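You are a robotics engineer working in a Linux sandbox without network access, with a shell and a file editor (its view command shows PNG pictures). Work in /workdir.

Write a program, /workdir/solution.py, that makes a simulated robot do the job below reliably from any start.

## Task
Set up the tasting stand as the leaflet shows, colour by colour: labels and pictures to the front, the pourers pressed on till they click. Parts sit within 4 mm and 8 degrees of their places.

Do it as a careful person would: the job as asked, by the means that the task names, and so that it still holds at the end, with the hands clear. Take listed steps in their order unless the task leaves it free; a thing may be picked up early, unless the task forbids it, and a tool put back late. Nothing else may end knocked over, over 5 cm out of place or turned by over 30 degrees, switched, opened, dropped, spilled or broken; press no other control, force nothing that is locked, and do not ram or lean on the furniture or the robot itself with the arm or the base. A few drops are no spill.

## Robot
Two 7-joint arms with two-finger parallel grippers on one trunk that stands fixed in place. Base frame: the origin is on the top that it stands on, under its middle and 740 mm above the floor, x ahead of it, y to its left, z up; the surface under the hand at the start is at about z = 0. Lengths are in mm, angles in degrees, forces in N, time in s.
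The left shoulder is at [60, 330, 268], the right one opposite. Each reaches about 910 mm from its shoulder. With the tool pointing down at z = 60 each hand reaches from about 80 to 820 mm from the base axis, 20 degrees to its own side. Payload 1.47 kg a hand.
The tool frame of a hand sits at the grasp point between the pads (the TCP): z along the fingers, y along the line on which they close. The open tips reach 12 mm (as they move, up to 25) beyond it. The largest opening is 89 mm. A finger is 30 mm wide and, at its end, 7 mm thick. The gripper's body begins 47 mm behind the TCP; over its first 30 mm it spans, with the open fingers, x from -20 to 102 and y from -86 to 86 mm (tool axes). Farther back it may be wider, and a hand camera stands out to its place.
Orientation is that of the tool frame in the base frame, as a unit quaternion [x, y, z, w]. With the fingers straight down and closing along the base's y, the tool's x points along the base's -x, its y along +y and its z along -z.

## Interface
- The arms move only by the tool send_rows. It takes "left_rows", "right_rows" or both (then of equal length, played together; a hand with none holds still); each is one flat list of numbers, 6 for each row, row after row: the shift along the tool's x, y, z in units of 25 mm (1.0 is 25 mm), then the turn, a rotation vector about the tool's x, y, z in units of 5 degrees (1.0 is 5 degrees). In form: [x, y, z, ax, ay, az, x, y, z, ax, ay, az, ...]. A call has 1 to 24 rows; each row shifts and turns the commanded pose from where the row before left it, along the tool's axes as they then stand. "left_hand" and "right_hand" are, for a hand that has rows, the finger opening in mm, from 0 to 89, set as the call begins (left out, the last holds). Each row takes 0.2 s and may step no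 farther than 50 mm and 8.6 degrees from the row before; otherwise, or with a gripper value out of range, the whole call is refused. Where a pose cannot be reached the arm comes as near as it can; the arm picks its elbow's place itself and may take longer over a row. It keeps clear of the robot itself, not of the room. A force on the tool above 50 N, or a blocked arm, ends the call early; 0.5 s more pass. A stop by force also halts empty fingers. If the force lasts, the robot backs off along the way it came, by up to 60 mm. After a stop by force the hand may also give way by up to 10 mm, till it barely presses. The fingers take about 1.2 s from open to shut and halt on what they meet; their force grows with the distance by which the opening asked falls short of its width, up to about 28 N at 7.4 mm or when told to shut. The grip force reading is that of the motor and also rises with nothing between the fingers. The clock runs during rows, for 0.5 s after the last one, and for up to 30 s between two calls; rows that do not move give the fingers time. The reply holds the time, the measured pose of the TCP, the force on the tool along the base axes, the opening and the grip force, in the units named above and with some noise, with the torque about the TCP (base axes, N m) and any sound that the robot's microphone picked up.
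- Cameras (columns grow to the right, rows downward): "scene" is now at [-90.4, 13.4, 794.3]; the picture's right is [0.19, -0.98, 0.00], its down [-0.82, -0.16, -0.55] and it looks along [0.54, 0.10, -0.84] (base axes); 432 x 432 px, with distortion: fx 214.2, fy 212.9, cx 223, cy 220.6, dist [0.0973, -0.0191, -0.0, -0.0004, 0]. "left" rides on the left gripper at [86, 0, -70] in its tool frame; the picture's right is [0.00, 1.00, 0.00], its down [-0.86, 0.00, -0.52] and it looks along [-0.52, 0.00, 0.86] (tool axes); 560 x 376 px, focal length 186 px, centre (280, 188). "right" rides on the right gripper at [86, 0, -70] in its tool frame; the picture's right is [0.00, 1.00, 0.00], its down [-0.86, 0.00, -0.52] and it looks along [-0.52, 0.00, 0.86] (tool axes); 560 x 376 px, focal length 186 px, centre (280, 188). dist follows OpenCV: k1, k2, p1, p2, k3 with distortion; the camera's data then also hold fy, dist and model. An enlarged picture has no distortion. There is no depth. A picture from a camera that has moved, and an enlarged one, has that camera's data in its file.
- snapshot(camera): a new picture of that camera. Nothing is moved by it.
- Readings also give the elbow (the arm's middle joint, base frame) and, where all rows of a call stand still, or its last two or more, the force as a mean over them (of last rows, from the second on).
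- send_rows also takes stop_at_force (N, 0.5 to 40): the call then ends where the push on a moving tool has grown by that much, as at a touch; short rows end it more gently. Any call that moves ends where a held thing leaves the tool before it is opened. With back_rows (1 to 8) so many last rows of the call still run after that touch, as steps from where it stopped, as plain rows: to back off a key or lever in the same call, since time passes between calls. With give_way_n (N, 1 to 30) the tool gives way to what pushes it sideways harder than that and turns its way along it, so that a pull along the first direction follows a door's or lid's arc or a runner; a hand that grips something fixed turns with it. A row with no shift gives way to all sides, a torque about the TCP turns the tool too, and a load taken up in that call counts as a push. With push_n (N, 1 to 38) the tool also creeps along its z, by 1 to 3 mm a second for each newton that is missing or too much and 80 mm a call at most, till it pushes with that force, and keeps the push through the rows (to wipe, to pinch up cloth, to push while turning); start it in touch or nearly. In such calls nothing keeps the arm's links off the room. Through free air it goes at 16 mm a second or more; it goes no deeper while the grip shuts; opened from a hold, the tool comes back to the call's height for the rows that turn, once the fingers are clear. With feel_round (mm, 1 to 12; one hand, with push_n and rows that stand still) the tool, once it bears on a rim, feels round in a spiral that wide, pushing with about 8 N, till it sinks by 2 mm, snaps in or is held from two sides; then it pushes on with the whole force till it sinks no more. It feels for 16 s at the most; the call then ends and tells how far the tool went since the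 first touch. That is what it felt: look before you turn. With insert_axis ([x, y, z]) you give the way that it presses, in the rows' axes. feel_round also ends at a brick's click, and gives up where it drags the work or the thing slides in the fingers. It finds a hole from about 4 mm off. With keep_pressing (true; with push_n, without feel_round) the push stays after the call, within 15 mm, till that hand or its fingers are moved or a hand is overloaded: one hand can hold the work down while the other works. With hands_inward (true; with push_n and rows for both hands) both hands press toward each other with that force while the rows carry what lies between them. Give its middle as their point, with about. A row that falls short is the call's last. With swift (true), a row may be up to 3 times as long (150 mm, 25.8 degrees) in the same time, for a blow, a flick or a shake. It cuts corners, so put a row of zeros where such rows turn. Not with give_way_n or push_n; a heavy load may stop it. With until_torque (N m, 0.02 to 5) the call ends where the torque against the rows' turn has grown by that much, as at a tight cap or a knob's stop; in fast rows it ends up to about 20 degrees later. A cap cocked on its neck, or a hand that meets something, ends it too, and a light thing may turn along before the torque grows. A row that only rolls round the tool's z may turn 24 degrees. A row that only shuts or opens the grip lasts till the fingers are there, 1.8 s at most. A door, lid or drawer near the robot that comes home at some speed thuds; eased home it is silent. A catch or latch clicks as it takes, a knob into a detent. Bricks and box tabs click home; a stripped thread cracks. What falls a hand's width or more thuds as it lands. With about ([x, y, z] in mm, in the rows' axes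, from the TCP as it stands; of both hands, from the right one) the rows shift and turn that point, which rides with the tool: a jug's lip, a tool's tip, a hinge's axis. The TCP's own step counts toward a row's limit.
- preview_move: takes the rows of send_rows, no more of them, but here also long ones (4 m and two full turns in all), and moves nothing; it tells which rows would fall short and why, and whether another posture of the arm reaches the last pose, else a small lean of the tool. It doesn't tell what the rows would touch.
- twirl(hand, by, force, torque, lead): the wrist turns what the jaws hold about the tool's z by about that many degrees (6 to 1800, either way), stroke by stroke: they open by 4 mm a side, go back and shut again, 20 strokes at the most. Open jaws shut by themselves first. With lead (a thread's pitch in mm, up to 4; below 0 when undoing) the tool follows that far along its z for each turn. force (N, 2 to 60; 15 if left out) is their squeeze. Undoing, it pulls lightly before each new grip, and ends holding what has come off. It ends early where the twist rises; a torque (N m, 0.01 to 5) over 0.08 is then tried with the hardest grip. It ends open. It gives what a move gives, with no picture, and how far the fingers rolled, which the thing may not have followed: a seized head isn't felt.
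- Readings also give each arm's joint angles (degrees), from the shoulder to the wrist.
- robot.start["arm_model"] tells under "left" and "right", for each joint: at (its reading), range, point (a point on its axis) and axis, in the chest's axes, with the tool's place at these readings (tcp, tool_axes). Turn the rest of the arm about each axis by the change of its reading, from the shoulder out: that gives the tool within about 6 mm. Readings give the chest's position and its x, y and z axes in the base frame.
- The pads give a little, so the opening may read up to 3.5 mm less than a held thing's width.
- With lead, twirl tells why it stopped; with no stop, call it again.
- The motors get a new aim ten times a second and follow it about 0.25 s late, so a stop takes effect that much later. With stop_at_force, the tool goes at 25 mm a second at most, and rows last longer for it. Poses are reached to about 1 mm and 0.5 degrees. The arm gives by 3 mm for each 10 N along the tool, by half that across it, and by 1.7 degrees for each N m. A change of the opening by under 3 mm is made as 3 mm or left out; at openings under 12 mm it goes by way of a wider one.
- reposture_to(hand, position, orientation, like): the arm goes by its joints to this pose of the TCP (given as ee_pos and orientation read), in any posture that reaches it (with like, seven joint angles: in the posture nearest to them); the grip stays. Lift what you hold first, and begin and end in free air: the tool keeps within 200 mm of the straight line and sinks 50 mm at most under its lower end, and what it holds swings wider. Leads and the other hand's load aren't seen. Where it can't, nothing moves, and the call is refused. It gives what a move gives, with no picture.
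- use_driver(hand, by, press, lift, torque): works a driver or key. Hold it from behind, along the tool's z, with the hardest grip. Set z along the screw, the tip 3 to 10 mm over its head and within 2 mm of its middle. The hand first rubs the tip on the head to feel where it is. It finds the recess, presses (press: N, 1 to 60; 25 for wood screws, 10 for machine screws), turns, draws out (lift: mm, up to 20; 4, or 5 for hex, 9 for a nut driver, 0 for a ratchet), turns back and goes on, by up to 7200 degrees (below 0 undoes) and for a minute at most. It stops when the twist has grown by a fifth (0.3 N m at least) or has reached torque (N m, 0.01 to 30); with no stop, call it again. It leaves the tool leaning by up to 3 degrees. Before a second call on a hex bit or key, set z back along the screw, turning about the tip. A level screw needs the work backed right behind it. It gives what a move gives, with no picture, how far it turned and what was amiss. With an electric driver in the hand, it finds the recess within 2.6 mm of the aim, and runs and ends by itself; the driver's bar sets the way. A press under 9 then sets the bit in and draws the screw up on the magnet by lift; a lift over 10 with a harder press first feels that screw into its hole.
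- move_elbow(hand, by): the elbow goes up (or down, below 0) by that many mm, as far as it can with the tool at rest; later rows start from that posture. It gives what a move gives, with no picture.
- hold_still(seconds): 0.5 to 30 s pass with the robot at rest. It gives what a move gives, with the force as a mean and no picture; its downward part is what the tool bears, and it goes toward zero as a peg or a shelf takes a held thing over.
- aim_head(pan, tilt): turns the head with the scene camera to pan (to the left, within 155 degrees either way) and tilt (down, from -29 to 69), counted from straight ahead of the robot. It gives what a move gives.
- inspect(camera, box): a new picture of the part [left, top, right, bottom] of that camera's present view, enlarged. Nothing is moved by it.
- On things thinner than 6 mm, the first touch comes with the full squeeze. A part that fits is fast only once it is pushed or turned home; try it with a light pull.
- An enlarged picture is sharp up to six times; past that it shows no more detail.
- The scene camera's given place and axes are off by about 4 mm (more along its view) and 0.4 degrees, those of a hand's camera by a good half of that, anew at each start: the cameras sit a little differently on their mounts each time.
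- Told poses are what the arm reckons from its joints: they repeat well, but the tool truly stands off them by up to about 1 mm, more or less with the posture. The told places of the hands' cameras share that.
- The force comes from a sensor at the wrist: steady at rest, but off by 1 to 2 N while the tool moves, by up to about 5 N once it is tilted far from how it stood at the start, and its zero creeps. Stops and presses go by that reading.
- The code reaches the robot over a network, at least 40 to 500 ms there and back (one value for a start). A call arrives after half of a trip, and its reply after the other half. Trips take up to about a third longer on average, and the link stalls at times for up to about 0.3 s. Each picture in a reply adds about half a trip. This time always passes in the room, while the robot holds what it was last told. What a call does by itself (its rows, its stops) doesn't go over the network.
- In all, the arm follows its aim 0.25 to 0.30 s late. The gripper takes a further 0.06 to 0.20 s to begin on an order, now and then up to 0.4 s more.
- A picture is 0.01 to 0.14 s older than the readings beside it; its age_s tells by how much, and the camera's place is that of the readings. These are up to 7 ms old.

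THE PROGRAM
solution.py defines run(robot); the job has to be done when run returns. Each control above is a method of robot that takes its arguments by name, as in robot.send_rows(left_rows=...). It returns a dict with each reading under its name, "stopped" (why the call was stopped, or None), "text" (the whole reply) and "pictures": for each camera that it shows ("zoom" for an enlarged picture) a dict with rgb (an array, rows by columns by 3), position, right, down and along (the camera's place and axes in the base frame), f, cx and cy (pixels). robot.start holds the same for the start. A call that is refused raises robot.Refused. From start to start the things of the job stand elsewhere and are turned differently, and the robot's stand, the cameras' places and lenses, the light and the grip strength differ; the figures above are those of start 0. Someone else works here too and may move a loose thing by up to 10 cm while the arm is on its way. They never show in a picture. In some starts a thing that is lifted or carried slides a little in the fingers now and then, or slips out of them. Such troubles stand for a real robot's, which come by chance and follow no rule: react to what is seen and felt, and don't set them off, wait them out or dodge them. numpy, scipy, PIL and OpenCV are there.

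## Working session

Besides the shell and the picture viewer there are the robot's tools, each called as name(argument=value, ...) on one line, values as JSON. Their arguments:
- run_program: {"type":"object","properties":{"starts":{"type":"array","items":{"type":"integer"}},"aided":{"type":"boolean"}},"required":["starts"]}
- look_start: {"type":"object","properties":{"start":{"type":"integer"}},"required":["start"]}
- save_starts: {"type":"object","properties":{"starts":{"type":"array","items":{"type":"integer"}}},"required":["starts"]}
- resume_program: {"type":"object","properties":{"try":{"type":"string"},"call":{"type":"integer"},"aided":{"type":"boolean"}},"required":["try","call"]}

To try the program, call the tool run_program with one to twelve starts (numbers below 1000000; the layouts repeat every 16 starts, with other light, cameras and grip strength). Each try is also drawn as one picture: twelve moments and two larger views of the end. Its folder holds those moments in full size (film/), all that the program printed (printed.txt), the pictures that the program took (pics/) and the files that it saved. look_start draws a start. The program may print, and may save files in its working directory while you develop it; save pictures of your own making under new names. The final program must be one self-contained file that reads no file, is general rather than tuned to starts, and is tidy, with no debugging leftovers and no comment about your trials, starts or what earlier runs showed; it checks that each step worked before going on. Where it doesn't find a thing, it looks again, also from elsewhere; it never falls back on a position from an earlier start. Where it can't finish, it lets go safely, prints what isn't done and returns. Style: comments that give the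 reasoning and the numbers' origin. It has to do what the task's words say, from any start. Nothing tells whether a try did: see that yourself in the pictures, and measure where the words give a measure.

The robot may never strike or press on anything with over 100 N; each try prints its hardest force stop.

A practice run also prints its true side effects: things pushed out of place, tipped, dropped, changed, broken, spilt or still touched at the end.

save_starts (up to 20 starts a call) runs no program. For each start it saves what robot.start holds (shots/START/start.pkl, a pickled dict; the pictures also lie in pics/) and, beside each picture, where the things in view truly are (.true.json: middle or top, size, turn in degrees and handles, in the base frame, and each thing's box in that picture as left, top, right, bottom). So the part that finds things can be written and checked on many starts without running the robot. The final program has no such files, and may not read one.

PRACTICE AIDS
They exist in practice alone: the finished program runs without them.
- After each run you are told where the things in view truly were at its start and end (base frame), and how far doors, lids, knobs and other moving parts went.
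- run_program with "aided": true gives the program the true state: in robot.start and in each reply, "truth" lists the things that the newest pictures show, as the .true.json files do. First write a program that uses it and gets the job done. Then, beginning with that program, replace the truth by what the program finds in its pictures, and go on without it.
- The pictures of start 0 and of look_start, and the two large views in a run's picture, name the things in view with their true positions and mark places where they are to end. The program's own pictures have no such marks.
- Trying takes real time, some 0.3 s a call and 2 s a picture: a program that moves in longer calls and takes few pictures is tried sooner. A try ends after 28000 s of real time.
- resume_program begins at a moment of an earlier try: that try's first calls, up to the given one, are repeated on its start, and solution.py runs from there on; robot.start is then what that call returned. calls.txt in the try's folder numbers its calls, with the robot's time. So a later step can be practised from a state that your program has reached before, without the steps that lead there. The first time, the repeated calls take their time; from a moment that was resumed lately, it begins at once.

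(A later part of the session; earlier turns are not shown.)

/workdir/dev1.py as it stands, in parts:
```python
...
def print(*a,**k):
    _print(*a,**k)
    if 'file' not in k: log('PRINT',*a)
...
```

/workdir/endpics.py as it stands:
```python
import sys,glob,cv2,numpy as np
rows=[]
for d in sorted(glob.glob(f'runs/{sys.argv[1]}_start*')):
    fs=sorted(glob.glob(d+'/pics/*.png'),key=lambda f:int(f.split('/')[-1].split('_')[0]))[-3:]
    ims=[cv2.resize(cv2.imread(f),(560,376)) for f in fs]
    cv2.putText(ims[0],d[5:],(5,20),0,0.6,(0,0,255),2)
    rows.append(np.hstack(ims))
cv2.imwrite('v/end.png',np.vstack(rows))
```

View /workdir/v/end.png

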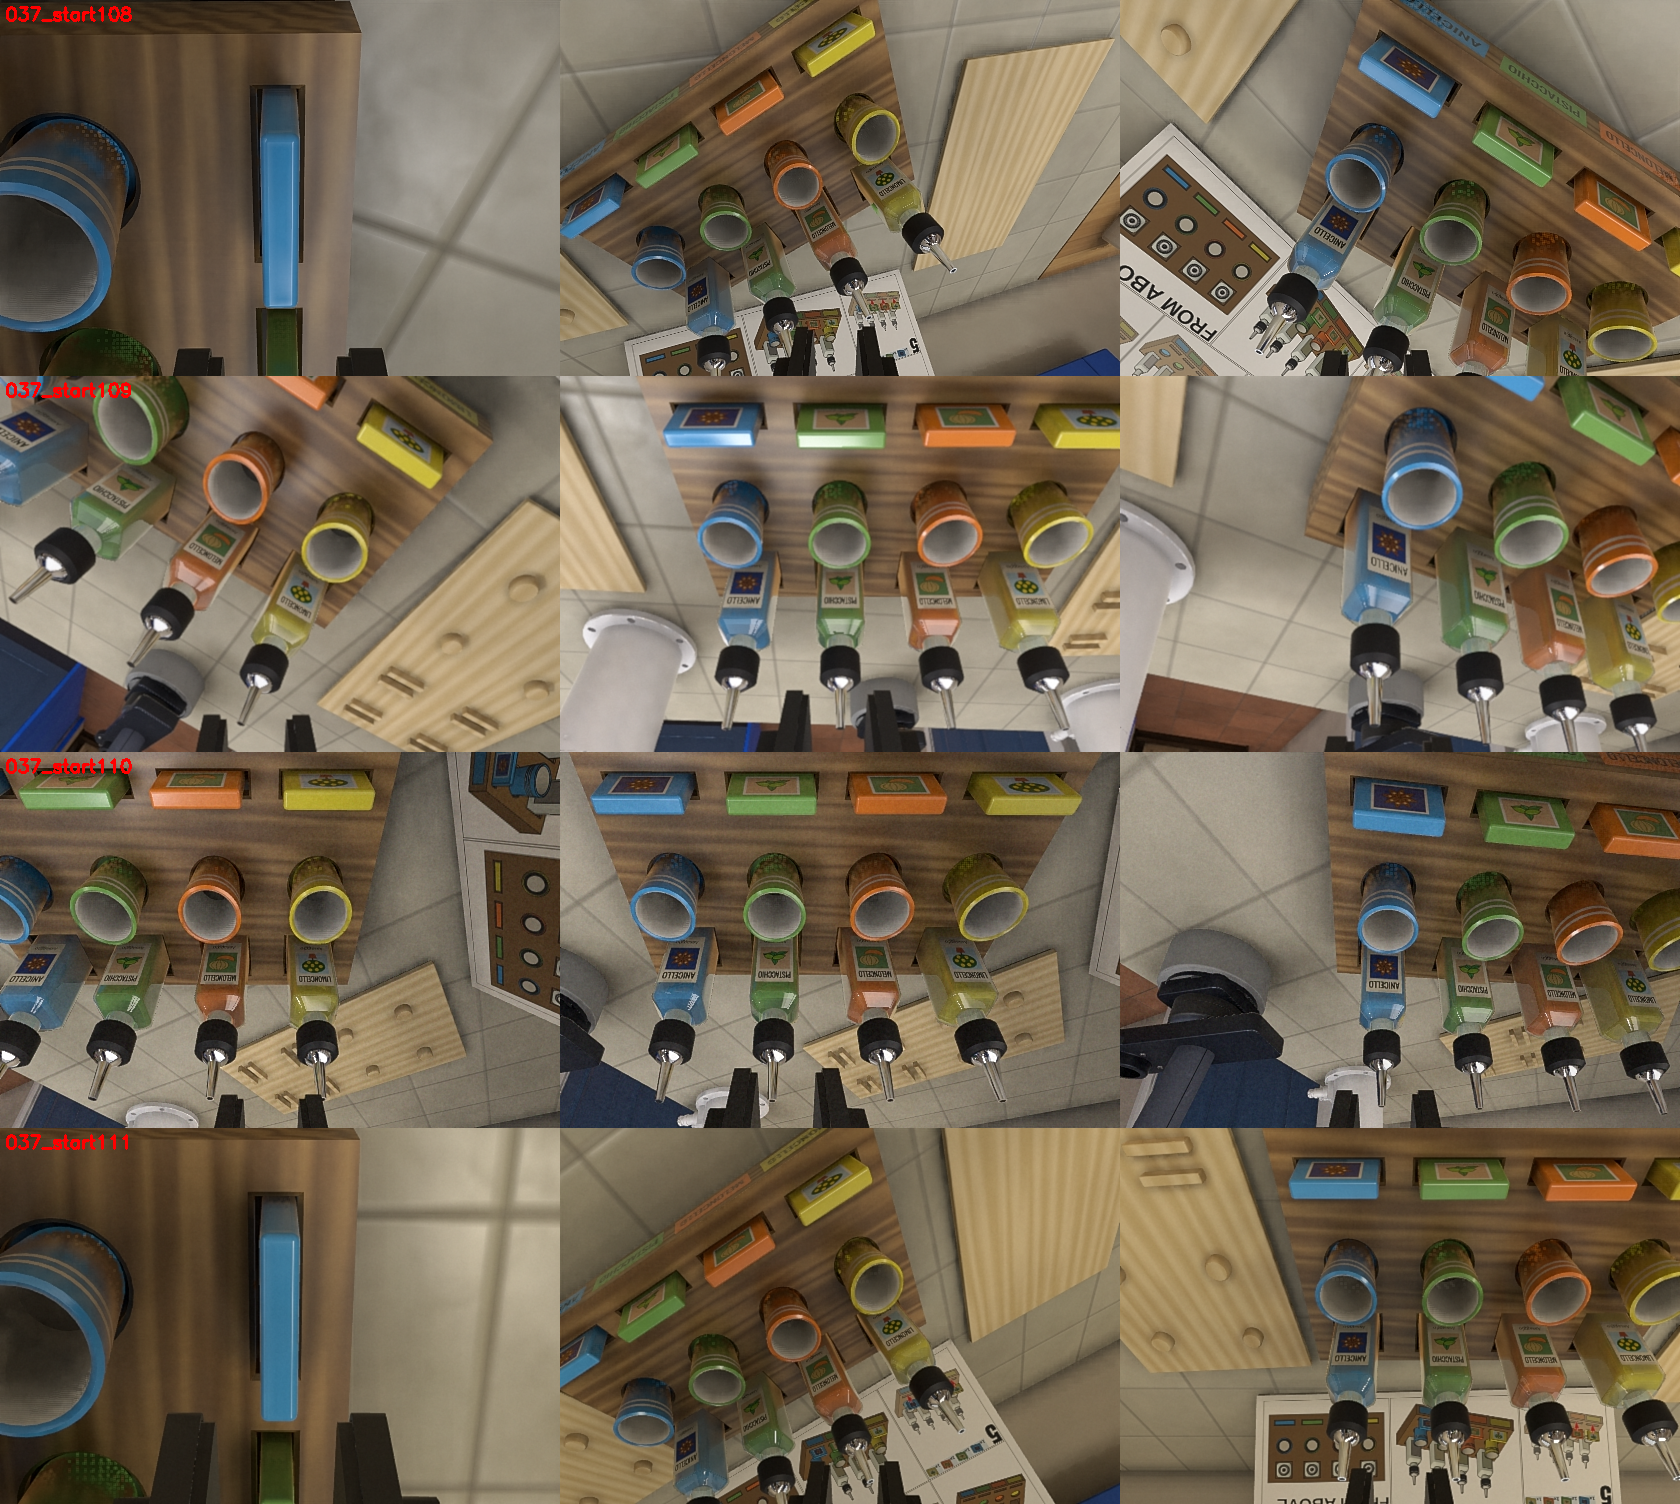

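run_program(starts=[112,113,114,115])

```text
start 112: the program ran to its end; ended at 1369 s after 804 calls; force stops 0; side effects: none; picture: runs/038_start112/film.png
truly, at the start (base frame, mm): tasting stand middle [419.0, 130.0, 19.0], turned -84.0 degrees; yellow sample bottle middle [661.0, 396.0, 18.0], turned -10.0 degrees; yellow liqueur cup middle [513.0, 414.0, 34.0], turned -30.0 degrees; yellow picture tile middle [218.0, -237.0, 30.0], turned -88.0 degrees; orange sample bottle middle [556.0, 580.0, 18.0], turned 99.0 degrees; orange liqueur cup middle [357.0, 333.0, 34.0], turned 146.0 degrees; orange picture tile middle [284.0, -144.0, 30.0], turned -88.0 degrees; green sample bottle middle [429.0, 333.0, 72.0], turned -125.0 degrees; green liqueur cup middle [422.0, 398.0, 34.0], turned 176.0 degrees; green picture tile middle [214.0, -147.0, 30.0], turned -88.0 degrees; blue sample bottle middle [653.0, 347.0, 18.0], turned -5.0 degrees; blue liqueur cup middle [324.0, 435.0, 34.0], turned 76.0 degrees; blue picture tile middle [287.0, -234.0, 30.0], turned -88.0 degrees; black pourer middle [424.0, -138.0, 36.0], turned -88.0 degrees; black pourer middle [427.0, -228.0, 36.0], turned -88.0 degrees; black pourer middle [354.0, -141.0, 36.0], turned -88.0 degrees
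truly, at the end (base frame, mm): tasting stand middle [420.0, 130.0, 19.0], turned -84.0 degrees; yellow sample bottle middle [463.0, 239.0, 77.0], turned -84.0 degrees; yellow liqueur cup middle [402.0, 234.0, 55.0], turned -5.0 degrees; yellow picture tile middle [345.0, 228.0, 47.0], turned -84.0 degrees; orange sample bottle middle [470.0, 169.0, 77.0], turned -83.0 degrees; orange liqueur cup middle [410.0, 164.0, 55.0], turned -51.0 degrees; orange picture tile middle [352.0, 158.0, 47.0], turned -84.0 degrees; green sample bottle middle [477.0, 100.0, 77.0], turned -84.0 degrees; green liqueur cup middle [418.0, 95.0, 55.0], turned -129.0 degrees; green picture tile middle [359.0, 88.0, 47.0], turned -84.0 degrees; blue sample bottle middle [485.0, 31.0, 77.0], turned -84.0 degrees; blue liqueur cup middle [425.0, 25.0, 55.0], turned -21.0 degrees; blue picture tile middle [367.0, 19.0, 47.0], turned -83.0 degrees; black pourer middle [477.0, 100.0, 153.0], turned 152.0 degrees; black pourer middle [470.0, 169.0, 153.0], turned 156.0 degrees; black pourer middle [485.0, 31.0, 153.0], turned -12.0 degrees
the yellow bottle has slipped out of the fingers
the left arm does not follow its way
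no hand can get at the blue bottle
The tasting stand is set up.

start 113: the program ran to its end; ended at 1114 s after 556 calls; force stops 0; side effects: none; picture: runs/038_start113/film.png
truly, at the start (base frame, mm): tasting stand middle [323.0, -91.0, 19.0], turned -63.0 degrees; yellow sample bottle middle [327.0, 279.0, 72.0], turned -77.0 degrees; yellow liqueur cup middle [253.0, 199.0, 34.0], turned 174.0 degrees; yellow picture tile middle [304.0, -454.0, 30.0], turned -69.0 degrees; orange sample bottle middle [382.0, 416.0, 18.0], turned 102.0 degrees; orange liqueur cup middle [219.0, 118.0, 34.0], turned -98.0 degrees; orange picture tile middle [338.0, -346.0, 30.0], turned -69.0 degrees; green sample bottle middle [354.0, 164.0, 72.0], turned -126.0 degrees; green liqueur cup middle [259.0, 263.0, 34.0], turned -77.0 degrees; green picture tile middle [272.0, -370.0, 30.0], turned -69.0 degrees; blue sample bottle middle [410.0, 235.0, 72.0], turned -177.0 degrees; blue liqueur cup middle [169.0, 245.0, 34.0], turned -167.0 degrees; blue picture tile middle [369.0, -430.0, 30.0], turned -69.0 degrees; black pourer middle [469.0, -296.0, 36.0], turned -69.0 degrees; black pourer middle [500.0, -380.0, 36.0], turned -69.0 degrees; black pourer middle [403.0, -321.0, 36.0], turned -69.0 degrees
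truly, at the end (base frame, mm): tasting stand middle [323.0, -91.0, 19.0], turned -63.0 degrees; yellow sample bottle middle [323.0, 26.0, 77.0], turned -63.0 degrees; yellow liqueur cup middle [270.0, -1.0, 55.0], turned 91.0 degrees; yellow picture tile middle [218.0, -27.0, 47.0], turned -63.0 degrees; orange sample bottle middle [356.0, -36.0, 77.0], turned -63.0 degrees; orange liqueur cup middle [303.0, -63.0, 55.0], turned -77.0 degrees; orange picture tile middle [250.0, -90.0, 47.0], turned -63.0 degrees; green sample bottle middle [387.0, -99.0, 77.0], turned -63.0 degrees; green liqueur cup middle [334.0, -124.0, 55.0], turned -176.0 degrees; green picture tile middle [282.0, -152.0, 47.0], turned -63.0 degrees; blue sample bottle middle [420.0, -161.0, 77.0], turned -63.0 degrees; blue liqueur cup middle [366.0, -186.0, 55.0], turned 63.0 degrees; blue picture tile middle [314.0, -213.0, 47.0], turned -63.0 degrees; black pourer middle [323.0, 26.0, 153.0], turned -126.0 degrees; black pourer middle [387.0, -99.0, 153.0], turned -63.0 degrees; black pourer middle [420.0, -161.0, 153.0], turned -116.0 degrees
The tasting stand is set up.

start 114: the program ran to its end; ended at 1233 s after 814 calls; force stops 0; side effects: none; picture: runs/038_start114/film.png
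truly, at the start (base frame, mm): tasting stand middle [287.0, -112.0, 19.0], turned -122.0 degrees; yellow sample bottle middle [241.0, 191.0, 72.0], turned -55.0 degrees; yellow liqueur cup middle [183.0, 145.0, 34.0], turned -57.0 degrees; yellow picture tile middle [387.0, -449.0, 30.0], turned -60.0 degrees; orange sample bottle middle [280.0, 334.0, 72.0], turned 54.0 degrees; orange liqueur cup middle [114.0, 129.0, 34.0], turned -15.0 degrees; orange picture tile middle [403.0, -336.0, 30.0], turned -60.0 degrees; green sample bottle middle [352.0, 112.0, 18.0], turned -55.0 degrees; green liqueur cup middle [157.0, 233.0, 34.0], turned 150.0 degrees; green picture tile middle [342.0, -371.0, 30.0], turned -60.0 degrees; blue sample bottle middle [310.0, 213.0, 72.0], turned 44.0 degrees; blue liqueur cup middle [12.0, 235.0, 18.0], turned -136.0 degrees; blue picture tile middle [448.0, -414.0, 30.0], turned -60.0 degrees; black pourer middle [524.0, -266.0, 36.0], turned -60.0 degrees; black pourer middle [569.0, -344.0, 36.0], turned -60.0 degrees; black pourer middle [438.0, -343.0, 20.0], turned -145.0 degrees
truly, at the end (base frame, mm): tasting stand middle [287.0, -112.0, 19.0], turned -122.0 degrees; yellow sample bottle middle [390.0, -52.0, 77.0], turned -122.0 degrees; yellow liqueur cup middle [339.0, -20.0, 55.0], turned -152.0 degrees; yellow picture tile middle [291.0, 11.0, 47.0], turned -122.0 degrees; orange sample bottle middle [353.0, -111.0, 77.0], turned -122.0 degrees; orange liqueur cup middle [302.0, -79.0, 55.0], turned -58.0 degrees; orange picture tile middle [253.0, -48.0, 47.0], turned -122.0 degrees; green sample bottle middle [315.0, -171.0, 77.0], turned -123.0 degrees; green liqueur cup middle [264.0, -139.0, 55.0], turned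 -54.0 degrees; green picture tile middle [215.0, -108.0, 47.0], turned -122.0 degrees; blue sample bottle middle [278.0, -230.0, 77.0], turned -123.0 degrees; blue liqueur cup middle [225.0, -196.0, 55.0], turned 111.0 degrees; blue picture tile middle [177.0, -167.0, 47.0], turned -122.0 degrees; black pourer middle [315.0, -171.0, 153.0], turned 94.0 degrees; black pourer middle [390.0, -52.0, 153.0], turned -152.0 degrees; black pourer middle [278.0, -230.0, 153.0], turned -170.0 degrees
no hand can get at the black pourer
The tasting stand is set up.

start 115: the program ran to its end; ended at 1178 s after 761 calls; force stops 0; side effects: none; picture: runs/038_start115/film.png
truly, at the start (base frame, mm): tasting stand middle [336.0, 45.0, 19.0], turned -78.0 degrees; yellow sample bottle middle [356.0, 526.0, 18.0], turned 175.0 degrees; yellow liqueur cup middle [362.0, 361.0, 34.0], turned -147.0 degrees; yellow picture tile middle [216.0, -267.0, 30.0], turned -108.0 degrees; orange sample bottle middle [563.0, 417.0, 72.0], turned 33.0 degrees; orange liqueur cup middle [241.0, 337.0, 18.0], turned 85.0 degrees; orange picture tile middle [311.0, -203.0, 30.0], turned -108.0 degrees; green sample bottle middle [468.0, 304.0, 72.0], turned -91.0 degrees; green liqueur cup middle [396.0, 431.0, 34.0], turned -88.0 degrees; green picture tile middle [245.0, -181.0, 30.0], turned -108.0 degrees; blue sample bottle middle [665.0, 271.0, 18.0], turned 169.0 degrees; blue liqueur cup middle [342.0, 263.0, 34.0], turned 11.0 degrees; blue picture tile middle [283.0, -289.0, 30.0], turned -108.0 degrees; black pourer middle [444.0, -248.0, 36.0], turned -108.0 degrees; black pourer middle [415.0, -333.0, 36.0], turned -108.0 degrees; black pourer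 middle [398.0, -238.0, 23.0], turned 45.0 degrees
truly, at the end (base frame, mm): tasting stand middle [336.0, 45.0, 19.0], turned -78.0 degrees; yellow sample bottle middle [367.0, 160.0, 77.0], turned -78.0 degrees; yellow liqueur cup middle [309.0, 147.0, 55.0], turned -107.0 degrees; yellow picture tile middle [252.0, 134.0, 47.0], turned -78.0 degrees; orange sample bottle middle [382.0, 90.0, 77.0], turned -78.0 degrees; orange liqueur cup middle [322.0, 78.0, 55.0], turned -134.0 degrees; orange picture tile middle [265.0, 66.0, 47.0], turned -78.0 degrees; green sample bottle middle [396.0, 22.0, 77.0], turned -78.0 degrees; green liqueur cup middle [338.0, 10.0, 55.0], turned 4.0 degrees; green picture tile middle [280.0, -3.0, 47.0], turned -78.0 degrees; blue sample bottle middle [412.0, -46.0, 77.0], turned -78.0 degrees; blue liqueur cup middle [353.0, -59.0, 55.0], turned -71.0 degrees; blue picture tile middle [295.0, -70.0, 47.0], turned -78.0 degrees; black pourer middle [367.0, 160.0, 153.0], turned 122.0 degrees; black pourer middle [396.0, 22.0, 153.0], turned -115.0 degrees; black pourer middle [412.0, -46.0, 153.0], turned -17.0 degrees
the blue bottle has been moved
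The tasting stand is set up.
```

```bash
cd /workdir && python endpics.py 038
```

```text
(no output)
```

View /workdir/v/end.png

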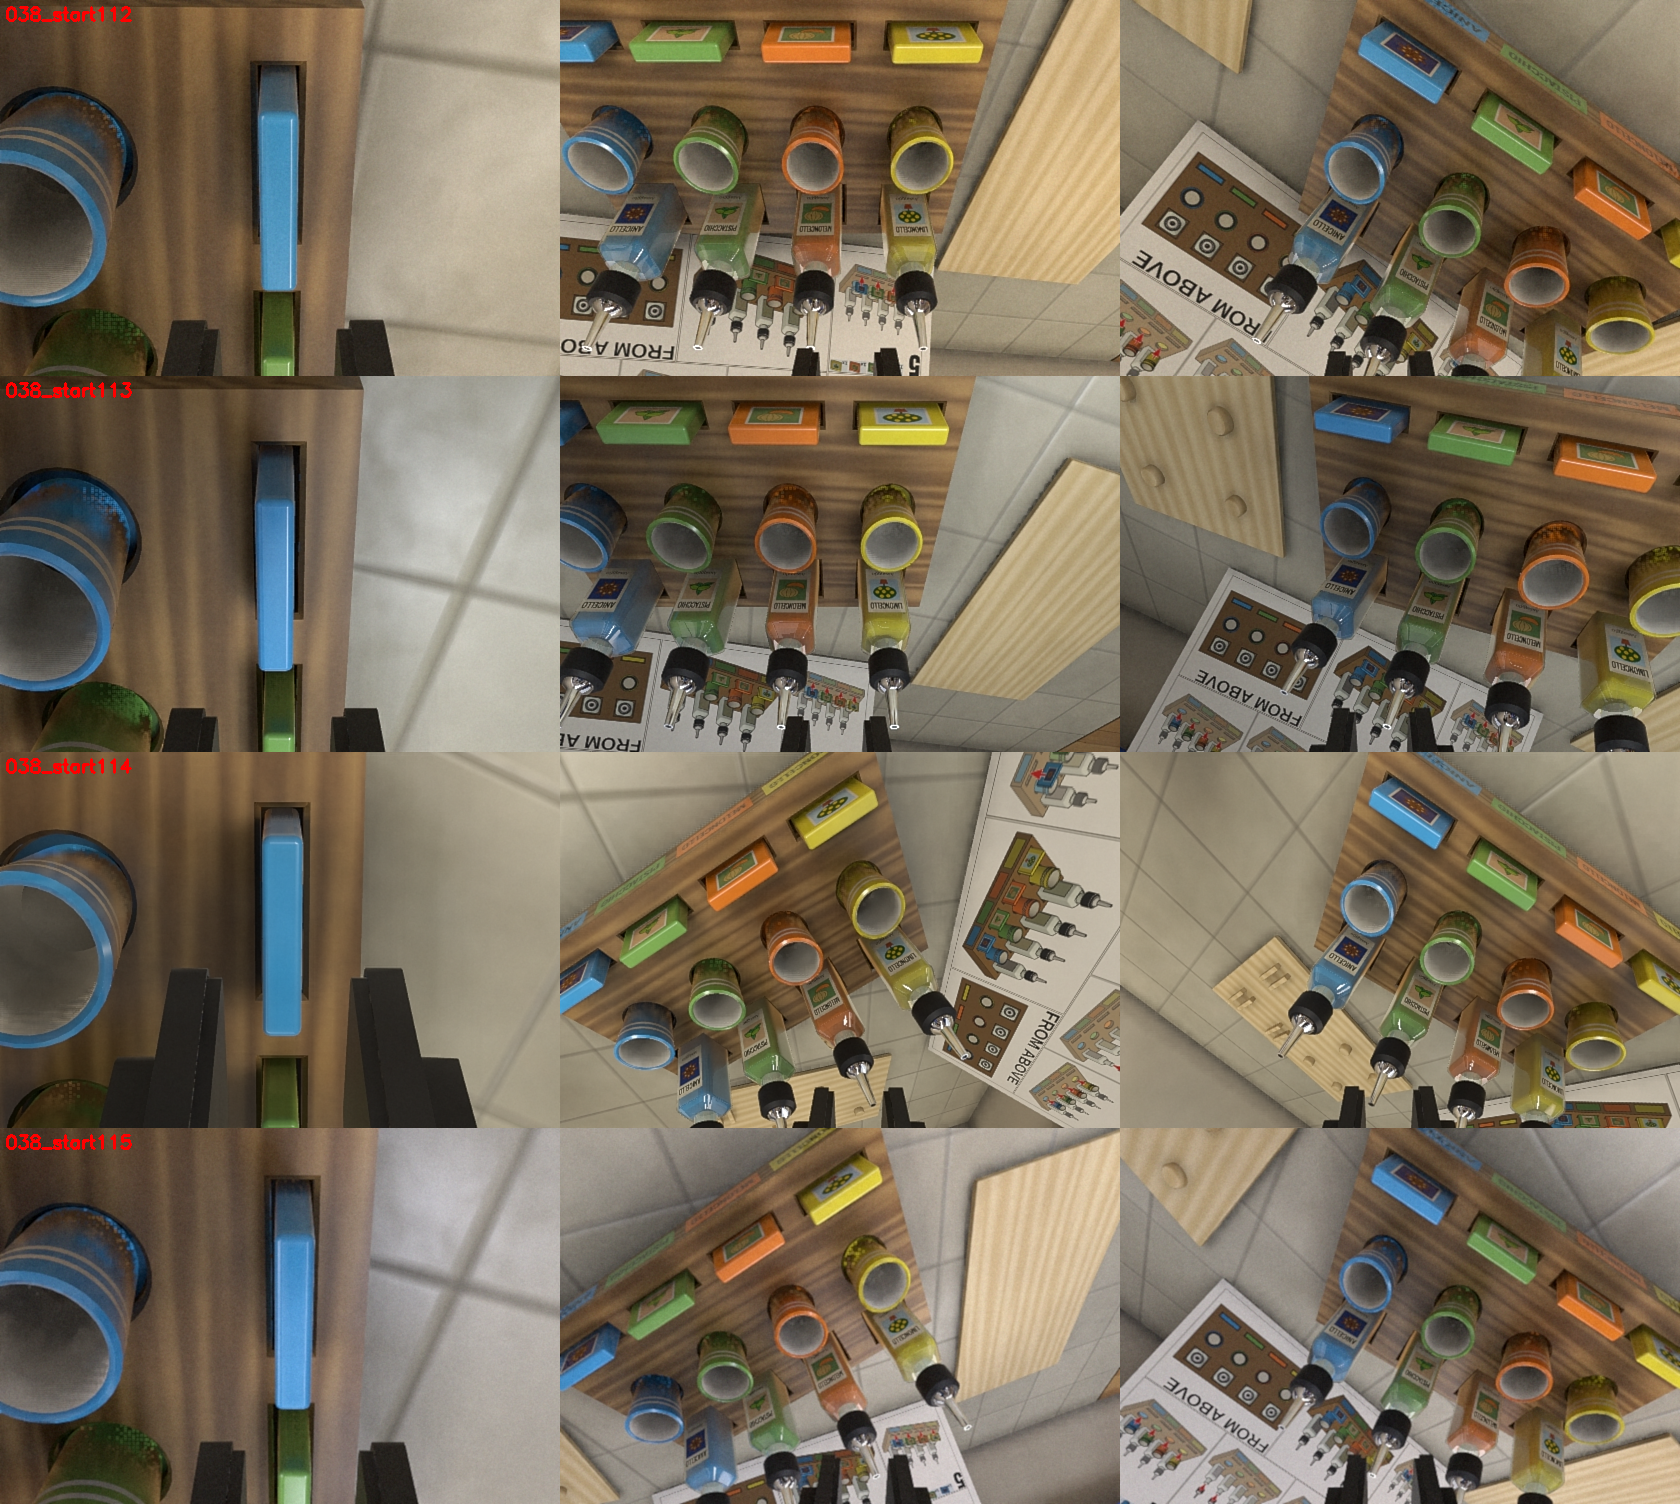

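```bash
cd /workdir && cat > meas.py <<'E'
import numpy as np
# stand x,y,yaw ; then for 4 colours: bottle(x,y,yaw), cup(x,y), tile(x,y,yaw)
N=None
D={
100:((319,23,-10),[(226,94,-11),(214,36),(204,-21,-11),(295,81,-11),(282,23),(273,-34,-10),(363,68,-10),(354,10),(341,-47,-10),(432,57,-10),(420,-3),(410,-60,-11)]),
101:((315,91,34),[(197,77,34),(232,28),(265,-22,34),(255,116,33),(291,65),(323,19,34),(314,156,34),(347,105),(380,59,35),(372,195,35),(405,143),(438,97,34)]),
102:((261,117,-65),[(265,236,-66),(211,209),(159,185,-65),(295,170,-66),(242,145),(188,122,-65),(326,107,-65),(270,82),(217,57,-65),(354,43,-65),(301,17),(247,-6,-65)]),
103:((245,99,4),[(136,145,3),(140,84),(146,28,4),(207,150,4),(211,89),(215,32,4),(276,155,5),(280,96),(284,37,4),(347,160,5),(352,99),(354,42,4)]),
104:((325,54,-11),[(232,126,-13),(222,67),N,(301,113,-11),(290,55),(280,-3,-10),(370,100,-10),(359,41),(348,-16,-10),(439,87,-12),(428,28),(417,-29,-11)]),
105:((372,2,87),[(312,-101,87),(373,-104),(430,-105,87),(317,-29,86),(377,-33),(435,-37,87),(320,41,87),(380,36),(438,34,87),(324,110,87),(383,106),(442,102,87)]),
106:((331,-96,-70),[(345,22,-70),(288,0),(234,-20,-70),(371,-44,-71),(313,-66),(258,-86,-69),(395,-111,-71),(337,-130),(282,-152,-69),(418,-174,-70),(362,-197),(308,-217,-69)]),
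107:((343,45,-104),[(422,133,-105),(361,147),(306,162,-104),(403,65,-104),(345,80),(289,94,-104),(388,-3,-105),(328,13),(272,27,-104),(370,-71,-105),(311,-53),(255,-41,-103)]),
108:((324,76,-71),[(339,192,-70),(283,173),(228,152,-70),(364,127,-71),(307,107),(252,87,-71),(387,62,-70),(330,41),(275,21,-71),(411,-5,-72),(354,-25),(299,-46,-71)]),
109:((320,105,103),[(290,-9,103),(349,3),(405,17,102),(274,59,103),(335,72),(391,86,103),(260,127,102),(317,140),(374,152,103),(244,195,102),(302,209),(360,221,103)]),
110:((297,45,164),[(382,-36,162),(400,21),N,(317,-16,163),(332,42),(348,98,164),(248,4,163),(265,60),(282,117,164),(181,23,163),(197,81),(214,137,163)]),
111:((358,118,-88),[(407,226,-88),(348,223),(290,220,-88),(412,155,-88),(351,153),(293,151,-88),(413,86,-89),(353,83),(294,82,-88),(415,14,-88),(354,13),(296,11,-88)]),
112:((420,130,-84),[(463,239,-84),(402,234),(345,228,-84),(470,169,-83),(410,164),(352,158,-84),(477,100,-84),(418,95),(359,88,-84),(485,31,-84),(425,25),(367,19,-83)]),
113:((323,-91,-63),[(323,26,-63),(270,-1),(218,-27,-63),(356,-36,-63),(303,-63),(250,-90,-63),(387,-99,-63),(334,-124),(282,-152,-63),(420,-161,-63),(366,-186),(314,-213,-63)]),
114:((287,-112,-122),[(390,-52,-122),(339,-20),(291,11,-122),(353,-111,-122),(302,-79),(253,-48,-122),(315,-171,-123),(264,-139),(215,-108,-122),(278,-230,-123),(225,-196),(177,-167,-122)]),
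115:((336,45,-78),[(367,160,-78),(309,147),(252,134,-78),(382,90,-78),(322,78),(265,66,-78),(396,22,-78),(338,10),(280,-3,-78),(412,-46,-78),(353,-59),(295,-70,-78)]),
}
for k,((sx,sy,a),P) in D.items():
    c,s=np.cos(np.radians(a)),np.sin(np.radians(a));E=[];A=[]
    for i,p in enumerate(P):
        if p is None: continue
        dx,dy=p[0]-sx,p[1]-sy
        u,v=c*dx+s*dy,-s*dx+c*dy
        E.append(np.hypot(u-(-105+70*(i//3)),v-(53,-7,-64.5)[i%3]))
        if len(p)>2:A.append(abs(p[2]-a))
    print(k,round(max(E),1),max(A))
E
python meas.py; sed -n 902,950p final.py
```

```text
100 1.7 1
101 1.9 1
102 2.7 1
103 1.8 1
104 1.7 2
105 1.8 1
106 2.8 1
107 2.4 1
108 2.9 1
109 2.2 1
110 1.8 2
111 2.3 1
112 1.6 1
113 2.3 0
114 3.1 1
115 2.4 0
# ---------------------------------------------------------------- the room and its things
# All sizes here were measured in pictures from the hand cameras.

# The room's origin is the table's far right corner, where the two walls meet;
# its x points into the back wall and its y along it to the left.
TABLE_SIZE = (796, 1199)
FRAME_DEPTH, FRAME_WIDTH, FRAME_FOOT, FRAME_SPAN = 38, 57, 204, (44, 1150)
FURNITURE = (
    ((0, -500, -500), (500, 2500, 2000)),           # back wall
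    ((-2000, -500, -500), (500, 0, 2000)),          # side wall
    ((-FRAME_DEPTH, FRAME_SPAN[0], FRAME_FOOT), (100, FRAME_SPAN[1], 2000)),    # window
    ((-283, 1190, 400), (100, 2500, 2000)),         # shelves
    ((-2000, -100, -500), (-890, 150, 2000)),       # door frame
    ((-700, 1230, -100), (100, 2500, 140)),         # what stands on the bench
)
# The leaflet's page, 420 by 305, leans back on an easel; its origin is its lower edge's middle.
LEAFLET_PAGE = shift(y=-96.5) @ spin("x", -29)


# The robot's own trunk (foot, pole and head), and the feet of its arms.
TRUNK = [block(np.eye(4), (-150, -65, 0), (60, 65, 150), 60),
         block(np.eye(4), (-130, -40, 0), (-5, 40, 950), 35),
         block(np.eye(4), (-180, -90, 680), (20, 90, 950), 60)]
FEET = [drum(shift(SHOULDER[0], side * SHOULDER[1]), 60, 0, 300) for side in (1, -1)]
# The robot lets no hand come nearer to a foot's axis than this, as preview_move tells.
KEEP_OFF = [drum(shift(*foot[:2, 3]), radius, 0, top)
            for foot, _, _ in FEET for radius, top in ((84, 50), (78, 300))]

# The stand's origin is under its middle; its front is toward -y. Each of its four columns
# has a pocket for the bottle at the back, a well for the cup and a slot for the tile.
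STAND_HALF, STAND_TOP = (145, 85), 38
COLUMNS = (-105, -35, 35, 105)
POCKET_Y, WELL_Y, SLOT_Y = 54, -6.2, -64.5
POCKET_FLOOR, WELL_FLOOR, SLOT_FLOOR = 14, 30, 26
POCKET_HALF, WELL_RADIUS, SLOT_HALF, BEVEL = 19.2, 18.35, (25.25, 5.4), 1.5
BOARD_HALF, BOARD_TOP = (90, 145), 9
# One board is a rack, with pegs for the pourers and pairs of rails for the tiles.
PEGS, RAILS = grid((-45, 45), (30, 100)), grid((-45, 45), (-40, -110))


# Two opposite faces: frames whose y runs from one to the other, their distance, the flat
# part of them (half its width, its bottom and top) and a price for using them at all.
Grip = namedtuple("Grip", "frames width half bottom top price")
ALL_ROUND = spin("z", np.arange(0, 360, 15))
END_TO_END = spin("x", (90, -90))


class Part:
    """A loose part. Its origin is the middle of its foot; its label or picture faces -y."""
```

```bash
cd /workdir && sed -i 's/(53,-7,-64.5)/(54,-6.2,-64.5)/' meas.py && python meas.py | tr '\n' ';'; echo; cmp final.py solution.py && cmp solution.py runs/038_start115/solution.py && echo same; grep -n "open(\|imread\|imwrite\|pickle\|truth\|DEV" solution.py; sed -n 2107,2335p final.py
```

```text
100 2.1 1;101 2.0 1;102 2.5 1;103 2.2 1;104 1.7 2;105 1.5 1;106 2.2 1;107 2.5 1;108 2.5 1;109 1.9 1;110 1.4 2;111 1.8 1;112 1.5 1;113 1.6 0;114 3.1 1;115 1.4 0;
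same
# ----------------------------------------------------------------------------- handling

TOUCH = 4           # the force reading wavers by 1 to 2 N while the tool moves
LIGHT_PINCH = 6     # an empty pourer gives by so much under about 2 N
HARDEST_PRESS = 40  # push fits take up to 35 N, and the robot stops itself at 50


def press(arm):
    """Pushes straight down, harder step by step, and eases off. Tells whether it clicked."""
    start, clicks = arm.tool, arm.link.clicks
    unloaded, asked = arm.reading("force")[2], np.zeros(6)
    # The arm gives by about 0.55 mm a newton, so a step adds under 4 N. It also bends aside
    # under the load, and each step takes that back. A hand that sinks far is sliding off.
    for _ in range(20):
        sunk, push = start[2, 3] - arm.tool[2, 3], arm.reading("force")[2] - unloaded
        if arm.link.clicks > clicks or push > HARDEST_PRESS or sunk > 6:
            break
        step = untwist(inverse(arm.tool) @ shift(z=-sunk - 2) @ start)
        asked += step
        if arm.send([step])["stopped"]:     # the robot has then backed off by itself
            return arm.link.clicks > clicks
    arm.send([(untwist(inverse(start) @ arm.tool) - asked) / 4] * 4)
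    return arm.link.clicks > clicks


def press_home(body, pourer):
    """Presses a pourer that sits on its bottle, with the fingertips beside its spout."""
    opening, shoulder = 16, 22
    tools = pourer.pose @ ALL_ROUND @ shift(z=shoulder + fingertip(opening)) @ spin("y", 180)
    prices = tightness(hand_gap(body.world.things([pourer]), tools, opening))
    for arm in body.either(body.working):
        obstacles, hand = body.obstacles(arm), hand_balls(opening)
        number, _ = best_place(arm, obstacles, tools, hand, prices)
        if number is not None:
            way = [raised(tools[number], HOVER), tools[number]]
            arm.set_fingers(opening)
            body.travel(arm, arm.reach(obstacles, way, hand)[0])
            arm.slide(raised(way[1], 10), step=5, stop_at_force=TOUCH)
            arm.slide(raised(way[1], -5), step=1.5, stop_at_force=TOUCH)
            pourer.clicked = press(arm)
            arm.slide(way[0], step=15, opening=opening + 6)
            return


class Handling:
    """One transfer of a part by one hand, from the grasp to the release."""

    def __init__(self, lookout, part, plan):
        self.lookout, self.body, self.world = lookout, lookout.body, lookout.world
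        self.part, self.plan, self.origin = part, plan, part.pose
        self.arm, self.camera = plan.arm, self.body.cameras[plan.arm]
        self.firm = True    # whether the part is held with the full squeeze

    def view_of_part(self):
        return self.camera.close_view(np.concatenate(self.part.pieces(14)))

    def take(self, views):
        """Looks once more from just above the part, then grasps and lifts it."""
        part, plan, arm = self.part, self.plan, self.arm
        screens = self.world.screens([part])
        arm.set_fingers(plan.opening)
        self.body.travel(arm, plan.posture)
        self.lookout.glance(self.camera)
        view = self.view_of_part()
        pose, share = fit_part(part, [view], part.pose, screens, (2, 2, 0.5, 0, 0, 2), (4, 2))
        if share < 0.8 * GOOD_FIT or length(pose[:3, 3] - part.pose[:3, 3]) > 3:
            raise part.lose("has been moved")
        views = [view] + [other for other in views if other.camera is self.camera]
        freedom = (1, 1, 0.5, 0, 0, 2) if part.upright else (1, 1, 1, 2, 2, 2)
        part.pose, _ = fit_part(part, views, part.pose, screens, freedom, (2, 2))
        pick = part.pose @ plan.grasp
        arm.slide(raised(pick, plan.rise - 15), step=8, rest=2)
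        arm.slide(pick, step=5, stop_at_force=2 * TOUCH)
        if length(arm.tool[:3, 3] - pick[:3, 3]) > 3:
            raise Setback(f"the fingers were held up on their way to the {part}")
        self.pinch()
        # Shutting has squared the part up between the pads; its other errors remain.
        error = untwist(inverse(arm.tool) @ pick) * (1, 0, 1, 0, 1, 0)
        arm.load, arm.hold = part, twist(error) @ inverse(plan.grasp)
        if not self.holds() or arm.opening > plan.width + 2.5:
            self.let_go()
            raise part.lose("was not between the fingers")
        arm.slide(raised(arm.tool, plan.rise), step=12)
        self.check_held()

    def pinch(self):
        """A pourer is hollow rubber: with no peg or neck in it, a full squeeze flattens it."""
        arm, width = self.arm, self.plan.width
        if isinstance(self.part, Pourer):
            arm.set_fingers(width - LIGHT_PINCH)
            self.firm = arm.reading("finger_force") > 7
        if self.firm:
            arm.set_fingers(max(width - 9, 0))      # the full squeeze takes 7.4 mm

    def holds(self):
        """The pads give by up to 3.5 mm, and empty fingers at rest read up to 0.3 N."""
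        if not self.firm:
            return self.arm.reading("finger_force") > 0.6
        return self.arm.opening > max(self.plan.width - 5.5, 2)

    def check_held(self):
        part, arm = self.part, self.arm
        part.pose = arm.tool @ arm.hold
        if not self.holds():
            arm.load = None
            raise part.lose("has slipped out of the fingers")

    def look_in_hand(self):
        """Notes where the part has got to, if it has slid down or tilted between the pads."""
        part, arm = self.part, self.arm
        self.check_held()
        part.pose = find_in_hand(part, self.view_of_part(), arm.tool)
        arm.hold = inverse(arm.tool) @ part.pose

    def bring(self, goal):
        """Carries the part to just above a goal."""
        arm = self.arm
        place = goal @ inverse(arm.hold)
        way = [raised(place, HOVER), place]
        posture, cost = arm.reach(self.body.obstacles(arm), way, arm.hand())
        if cost == np.inf:
            raise NoWay(f"the place for the {self.part} is out of reach")
        self.body.travel(arm, posture)
        self.check_held()

    def lower(self, goal, depth):
        """Lowers the part till it touches; the last so many mm of its way are narrow."""
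        arm = self.arm
        arm.slide(raised(goal @ inverse(arm.hold), depth + 22), step=5, stop_at_force=TOUCH)
        self.look_in_hand()
        place = goal @ inverse(arm.hold)
        arm.slide(raised(place, depth + 6), step=4, rest=2, stop_at_force=TOUCH)
        arm.slide(raised(place, -9), step=1.5, stop_at_force=TOUCH)
        self.check_held()

    def let_go(self):
        part, arm = self.part, self.arm
        part.pose, arm.load = arm.tool @ arm.hold, None
        arm.set_fingers(min(self.plan.width + RELEASE, self.plan.opening))
        arm.slide(raised(arm.tool, HOVER + 15), step=15)

    def set_down(self, goal):
        self.bring(goal)
        self.lower(goal, 4)
        if self.part.pose[2, 3] - goal[2, 3] > 8:
            raise Setback(f"the {self.part} came down on something")
        self.let_go()

    def sight_seat(self, colour):
        """The goal in a column's seat, as the hand's camera sees it from just above."""
        world, part = self.world, self.part
        turn = spin("z", heading(self.plan.goal[:, 0]) - heading(world.stand[:, 0]))
        round_seat = carry(self.plan.goal, oblong(85, 70, STAND_TOP - part.seat[1]))
        view = self.camera.close_view(round_seat)
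        pose, share = fit_stand([view], world.stand, world.screens()[1:])
        if share < STAND_FIT:
            world.unsure = True
            raise Setback("the stand is not where it was")
        world.move_stand(pose)
        goal = world.seat(part, colour) @ (np.eye(4) if part.symmetry else turn)
        if isinstance(part, Pourer):
            bottle = world.seated(Bottle, colour)
            neck = self.camera.close_view(bottle.pieces(15)[1])
            pose, share = fit_part(bottle, [neck], bottle.pose, world.screens([bottle]),
                                   (1.5, 1.5, 0, 0, 0, 2), (3, 2))
            if share < SURE:
                bottle.column = None
                raise Setback(f"the {bottle} no longer stands right")
            goal[:2, 3] = pose[:2, 3]
        return goal

    def is_down(self, goal):
        """Whether the part is on its seat's floor. It may seem high for having slid in the grip."""
        part = self.part
        if part.pose[2, 3] - goal[2, 3] > part.proud:
            self.look_in_hand()
        return part.pose[2, 3] - goal[2, 3] <= part.proud

    def set_in(self, colour):
        """Puts the part into its seat in that colour's column, and looks whether it is there."""
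        world, part, arm = self.world, self.part, self.arm
        clicks = arm.link.clicks
        self.bring(self.plan.goal)
        for _ in range(3):
            goal = self.sight_seat(colour)
            self.lower(goal, part.depth)
            if self.is_down(goal):
                break
            downward = (-arm.tool[2, :3]).tolist()
            arm.send(np.zeros((2, 6)), push_n=10, feel_round=4, insert_axis=downward)
            self.check_held()
            if self.is_down(goal):
                break
            arm.slide(raised(goal @ inverse(arm.hold), HOVER), step=8)
            self.check_held()
        else:
            raise Setback(f"the {part} doesn't go into its seat")
        if isinstance(part, Pourer):
            part.clicked = arm.link.clicks > clicks or (self.firm and press(arm))
        self.let_go()
        part.pose, share = fit_part(part, [self.view_of_part()], goal, world.screens([part]),
                                    (2, 2, 1, 0, 0, 3), (3, 2))
        if share < GOOD_FIT:
            part.pose = goal
            raise Setback(f"the {part} doesn't show in its seat")

    def back_out(self):
        """Frees the hand after a setback. What it still holds goes back where it came from."""
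        part, arm = self.part, self.arm
        for way_out in (lambda: self.set_down(self.origin), self.set_down_here):
            try:
                arm.rise()
                if arm.load:
                    self.check_held()
                    way_out()
                break
            except Setback as setback:
                print(setback)
        # A part that has slipped out right over its goal has most likely dropped into it.
        if part.pose is None and length(part.last_place[:2] - self.plan.goal[:2, 3]) < 6:
            part.pose = self.plan.goal

    def set_down_here(self):
        arm = self.arm
        arm.slide(shift(z=-arm.tool[2, 3]) @ arm.tool, step=5, stop_at_force=TOUCH)
        self.let_go()
        print(self.part.lose("had to be let go"))
```

```bash
cd /workdir && awk '{printf "%s:%s:%s ", $1,$2,substr($4,1,4)}' runs/038_start112/calls.txt | cut -c1-7000; ls runs/038_start112/pics/*.png | wc -l
```

```text
1:1.7:repo 2:2.9:repo 3:4.0:repo 4:5.2:repo 5:6.4:repo 6:7.5:repo 7:8.7:repo 8:9.9:repo 9:11.0:repo 10:12.2:repo 11:13.5:repo 12:14.7:repo 13:15.9:repo 14:17.1:repo 15:18.2:repo 16:19.4:repo 17:20.5:repo 18:21.7:repo 19:22.9:repo 20:24.1:repo 21:25.2:repo 22:26.4:repo 23:27.6:repo 24:28.8:repo 25:29.9:repo 26:31.1:repo 27:32.3:repo 28:33.4:repo 29:34.6:repo 30:35.7:repo 31:36.9:repo 32:38.0:repo 33:39.1:repo 34:40.2:repo 35:41.3:repo 36:42.4:repo 37:43.5:repo 38:44.6:repo 39:45.7:repo 40:46.8:repo 41:47.9:repo 42:49.0:repo 43:50.1:repo 44:51.1:repo 45:52.2:repo 46:53.4:repo 47:54.4:repo 48:55.5:repo 49:56.7:repo 50:57.7:repo 51:58.9:repo 52:60.0:repo 53:61.1:repo 54:64.0:repo 55:64.2:snap 56:65.8:repo 57:67.0:repo 58:68.1:repo 59:68.4:snap 60:71.2:repo 61:72.9:repo 62:74.6:repo 63:75.7:repo 64:76.8:repo 65:77.9:repo 66:79.1:repo 67:80.2:repo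 68:81.3:repo 69:82.4:repo 70:83.5:repo 71:83.7:snap 72:84.1:insp 73:84.5:insp 74:84.8:insp 75:85.2:insp 76:88.1:repo 77:88.3:snap 78:88.7:insp 79:89.1:insp 80:89.4:insp 81:89.8:insp 82:92.7:repo 83:92.9:snap 84:93.3:insp 85:93.7:insp 86:94.0:insp 87:94.4:insp 88:100.7:repo 89:101.0:snap 90:101.3:insp 91:101.7:insp 92:102.1:insp 93:102.5:insp 94:104.7:repo 95:105.0:snap 96:105.3:insp 97:105.7:insp 98:106.1:insp 99:106.4:insp 100:109.2:repo 101:112.5:repo 102:112.8:snap 103:113.2:insp 104:113.5:insp 105:113.9:insp 106:114.3:insp 107:120.9:repo 108:121.1:snap 109:121.5:insp 110:121.9:insp 111:122.3:insp 112:122.6:insp 113:126.2:repo 114:126.4:snap 115:126.8:insp 116:127.1:insp 117:127.5:insp 118:127.9:insp 119:130.8:repo 120:131.1:snap 121:131.4:insp 122:131.8:insp 123:132.2:insp 124:132.6:insp 125:167.7:repo 126:167.9:insp 127:172.9:repo 128:173.1:insp 129:175.4:repo 130:175.7:insp 131:178.7:repo 132:181.3:repo 133:183.9:repo 134:186.4:repo 135:186.7:insp 136:191.5:repo 137:191.8:insp 138:194.8:repo 139:195.0:insp 140:199.6:repo 141:199.9:insp 142:203.4:repo 143:203.7:insp 144:206.9:send 145:211.6:repo 146:211.8:snap 147:212.2:insp 148:214.1:send 149:217.7:send 150:219.0:send 151:221.4:send 152:223.8:repo 153:224.0:insp 154:225.8:send 155:226.0:insp 156:229.1:send 157:233.9:send 158:235.0:send 159:237.0:send 160:237.3:insp 161:240.4:repo 162:241.9:repo 163:242.2:insp 164:245.1:repo 165:245.3:insp 166:248.8:send 167:252.8:repo 168:253.1:snap 169:253.5:insp 170:255.3:send 171:257.7:send 172:259.3:send 173:261.1:send 174:262.4:repo 175:264.6:repo 176:267.8:send 177:268.0:insp 178:271.1:send 179:274.0:send 180:275.4:send 181:277.4:send 182:283.2:repo 183:283.4:insp 184:287.8:repo 185:288.1:insp 186:290.7:send 187:293.4:repo 188:293.6:snap 189:294.0:insp 190:295.9:send 191:298.2:send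 192:299.8:send 193:301.5:send 194:303.7:send 195:306.7:repo 196:308.5:repo 197:310.0:repo 198:310.3:insp 199:314.7:repo 200:314.9:insp 201:318.2:send 202:321.0:repo 203:321.2:snap 204:321.6:insp 205:323.5:send 206:325.9:send 207:327.4:send 208:329.2:send 209:331.1:repo 210:333.4:repo 211:337.2:repo 212:339.9:repo 213:342.3:send 214:342.5:insp 215:345.7:send 216:348.3:send 217:349.5:send 218:351.5:send 219:353.5:repo 220:355.1:repo 221:358.0:repo 222:360.6:repo 223:363.1:repo 224:363.3:insp 225:365.9:repo 226:368.3:repo 227:368.5:insp 228:372.2:repo 229:372.4:insp 230:374.4:send 231:380.3:repo 232:381.6:repo 233:381.8:snap 234:382.2:insp 235:384.1:send 236:387.9:send 237:389.4:send 238:391.8:send 239:393.7:repo 240:393.9:insp 241:395.9:send 242:396.1:insp 243:399.4:send 244:404.3:send 245:405.7:send 246:407.7:send 247:408.0:insp 248:411.5:repo 249:412.9:repo 250:416.3:repo 251:417.8:repo 252:418.0:insp 253:421.6:repo 254:423.3:repo 255:423.6:insp 256:427.0:send 257:428.9:repo 258:430.9:repo 259:432.2:repo 260:432.5:snap 261:432.9:insp 262:434.7:send 263:437.1:send 264:438.7:send 265:440.4:send 266:442.4:repo 267:443.9:repo 268:447.3:repo 269:450.5:repo 270:453.7:repo 271:456.4:repo 272:457.7:repo 273:459.3:repo 274:460.4:repo 275:461.7:repo 276:463.2:repo 277:465.4:send 278:468.5:repo 279:470.5:repo 280:472.4:repo 281:474.9:repo 282:477.3:send 283:477.5:insp 284:480.4:send 285:483.0:send 286:484.4:send 287:486.4:send 288:489.9:repo 289:490.1:insp 290:493.9:repo 291:494.2:insp 292:496.5:send 293:498.8:repo 294:499.0:snap 295:499.4:insp 296:501.2:send 297:503.6:send 298:505.2:send 299:507.0:send 300:508.1:repo 301:510.0:repo 302:512.7:repo 303:515.1:send 304:515.3:insp 305:518.2:send 306:520.8:send 307:522.0:send 308:524.0:send 309:526.6:repo 310:530.5:repo 311:530.8:insp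 312:534.4:repo 313:536.1:repo 314:536.4:insp 315:538.9:send 316:541.3:repo 317:544.2:repo 318:544.4:snap 319:544.8:insp 320:547.4:send 321:551.2:send 322:552.8:send 323:555.2:send 324:560.4:repo 325:560.6:insp 326:562.4:send 327:562.6:insp 328:565.5:send 329:570.2:send 330:571.6:send 331:573.5:send 332:573.8:insp 333:577.1:repo 334:579.0:repo 335:579.2:insp 336:582.5:repo 337:582.7:insp 338:589.2:repo 339:589.4:insp 340:593.4:repo 341:593.6:insp 342:596.8:send 343:599.1:repo 344:599.4:snap 345:599.8:insp 346:601.6:send 347:604.0:send 348:605.6:send 349:607.3:send 350:608.7:repo 351:610.2:repo 352:612.6:send 353:612.8:insp 354:615.6:send 355:618.6:send 356:619.8:send 357:621.8:send 358:624.8:repo 359:625.1:insp 360:627.3:repo 361:628.8:repo 362:630.3:repo 363:630.5:insp 364:632.9:send 365:635.1:repo 366:636.9:repo 367:637.1:snap 368:637.5:insp 369:639.3:send 370:641.7:send 371:643.3:send 372:645.2:send 373:647.7:repo 374:649.9:repo 375:651.5:repo 376:653.9:send 377:654.1:insp 378:656.9:send 379:659.6:send 380:661.4:send 381:663.4:send 382:665.7:repo 383:670.3:repo 384:670.5:insp 385:675.0:repo 386:675.2:insp 387:681.3:repo 388:681.5:insp 389:684.5:repo 390:684.8:insp 391:686.2:send 392:687.8:repo 393:688.1:snap 394:688.5:insp 395:690.4:send 396:694.2:send 397:695.9:send 398:698.3:send 399:701.9:repo 400:703.1:repo 401:703.4:insp 402:705.1:send 403:705.4:insp 404:708.4:send 405:713.1:send 406:714.5:send 407:716.4:send 408:716.7:insp 409:723.3:repo 410:723.5:insp 411:725.5:repo 412:725.8:insp 413:730.0:repo 414:730.2:insp 415:732.9:repo 416:733.1:insp 417:736.6:send 418:738.0:repo 419:739.2:repo 420:740.4:repo 421:740.6:snap 422:741.0:insp 423:742.8:send 424:746.0:send 425:748.1:send 426:749.6:send 427:751.6:send 428:755.7:repo 429:756.0:insp 430:756.4:insp 431:758.5:send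 432:758.8:insp 433:761.2:send 434:763.7:send 435:763.9:insp 436:782.5:send 437:783.5:send 438:784.5:send 439:785.6:send 440:786.6:send 441:787.7:send 442:788.7:send 443:789.7:send 444:790.7:send 445:791.7:send 446:793.2:send 447:795.0:send 448:797.0:send 449:797.3:insp 450:799.8:repo 451:800.0:insp 452:803.8:repo 453:804.1:insp 454:807.4:send 455:808.9:repo 456:809.1:snap 457:809.5:insp 458:811.3:send 459:814.5:send 460:816.6:send 461:817.6:send 462:819.6:send 463:820.7:repo 464:823.2:repo 465:824.9:repo 466:826.3:repo 467:827.6:repo 468:827.9:insp 469:828.3:insp 470:830.5:send 471:830.7:insp 472:833.2:send 473:836.9:send 474:837.9:send 475:838.9:send 476:839.9:send 477:840.9:send 478:841.8:send 479:842.8:send 480:843.9:send 481
221
```

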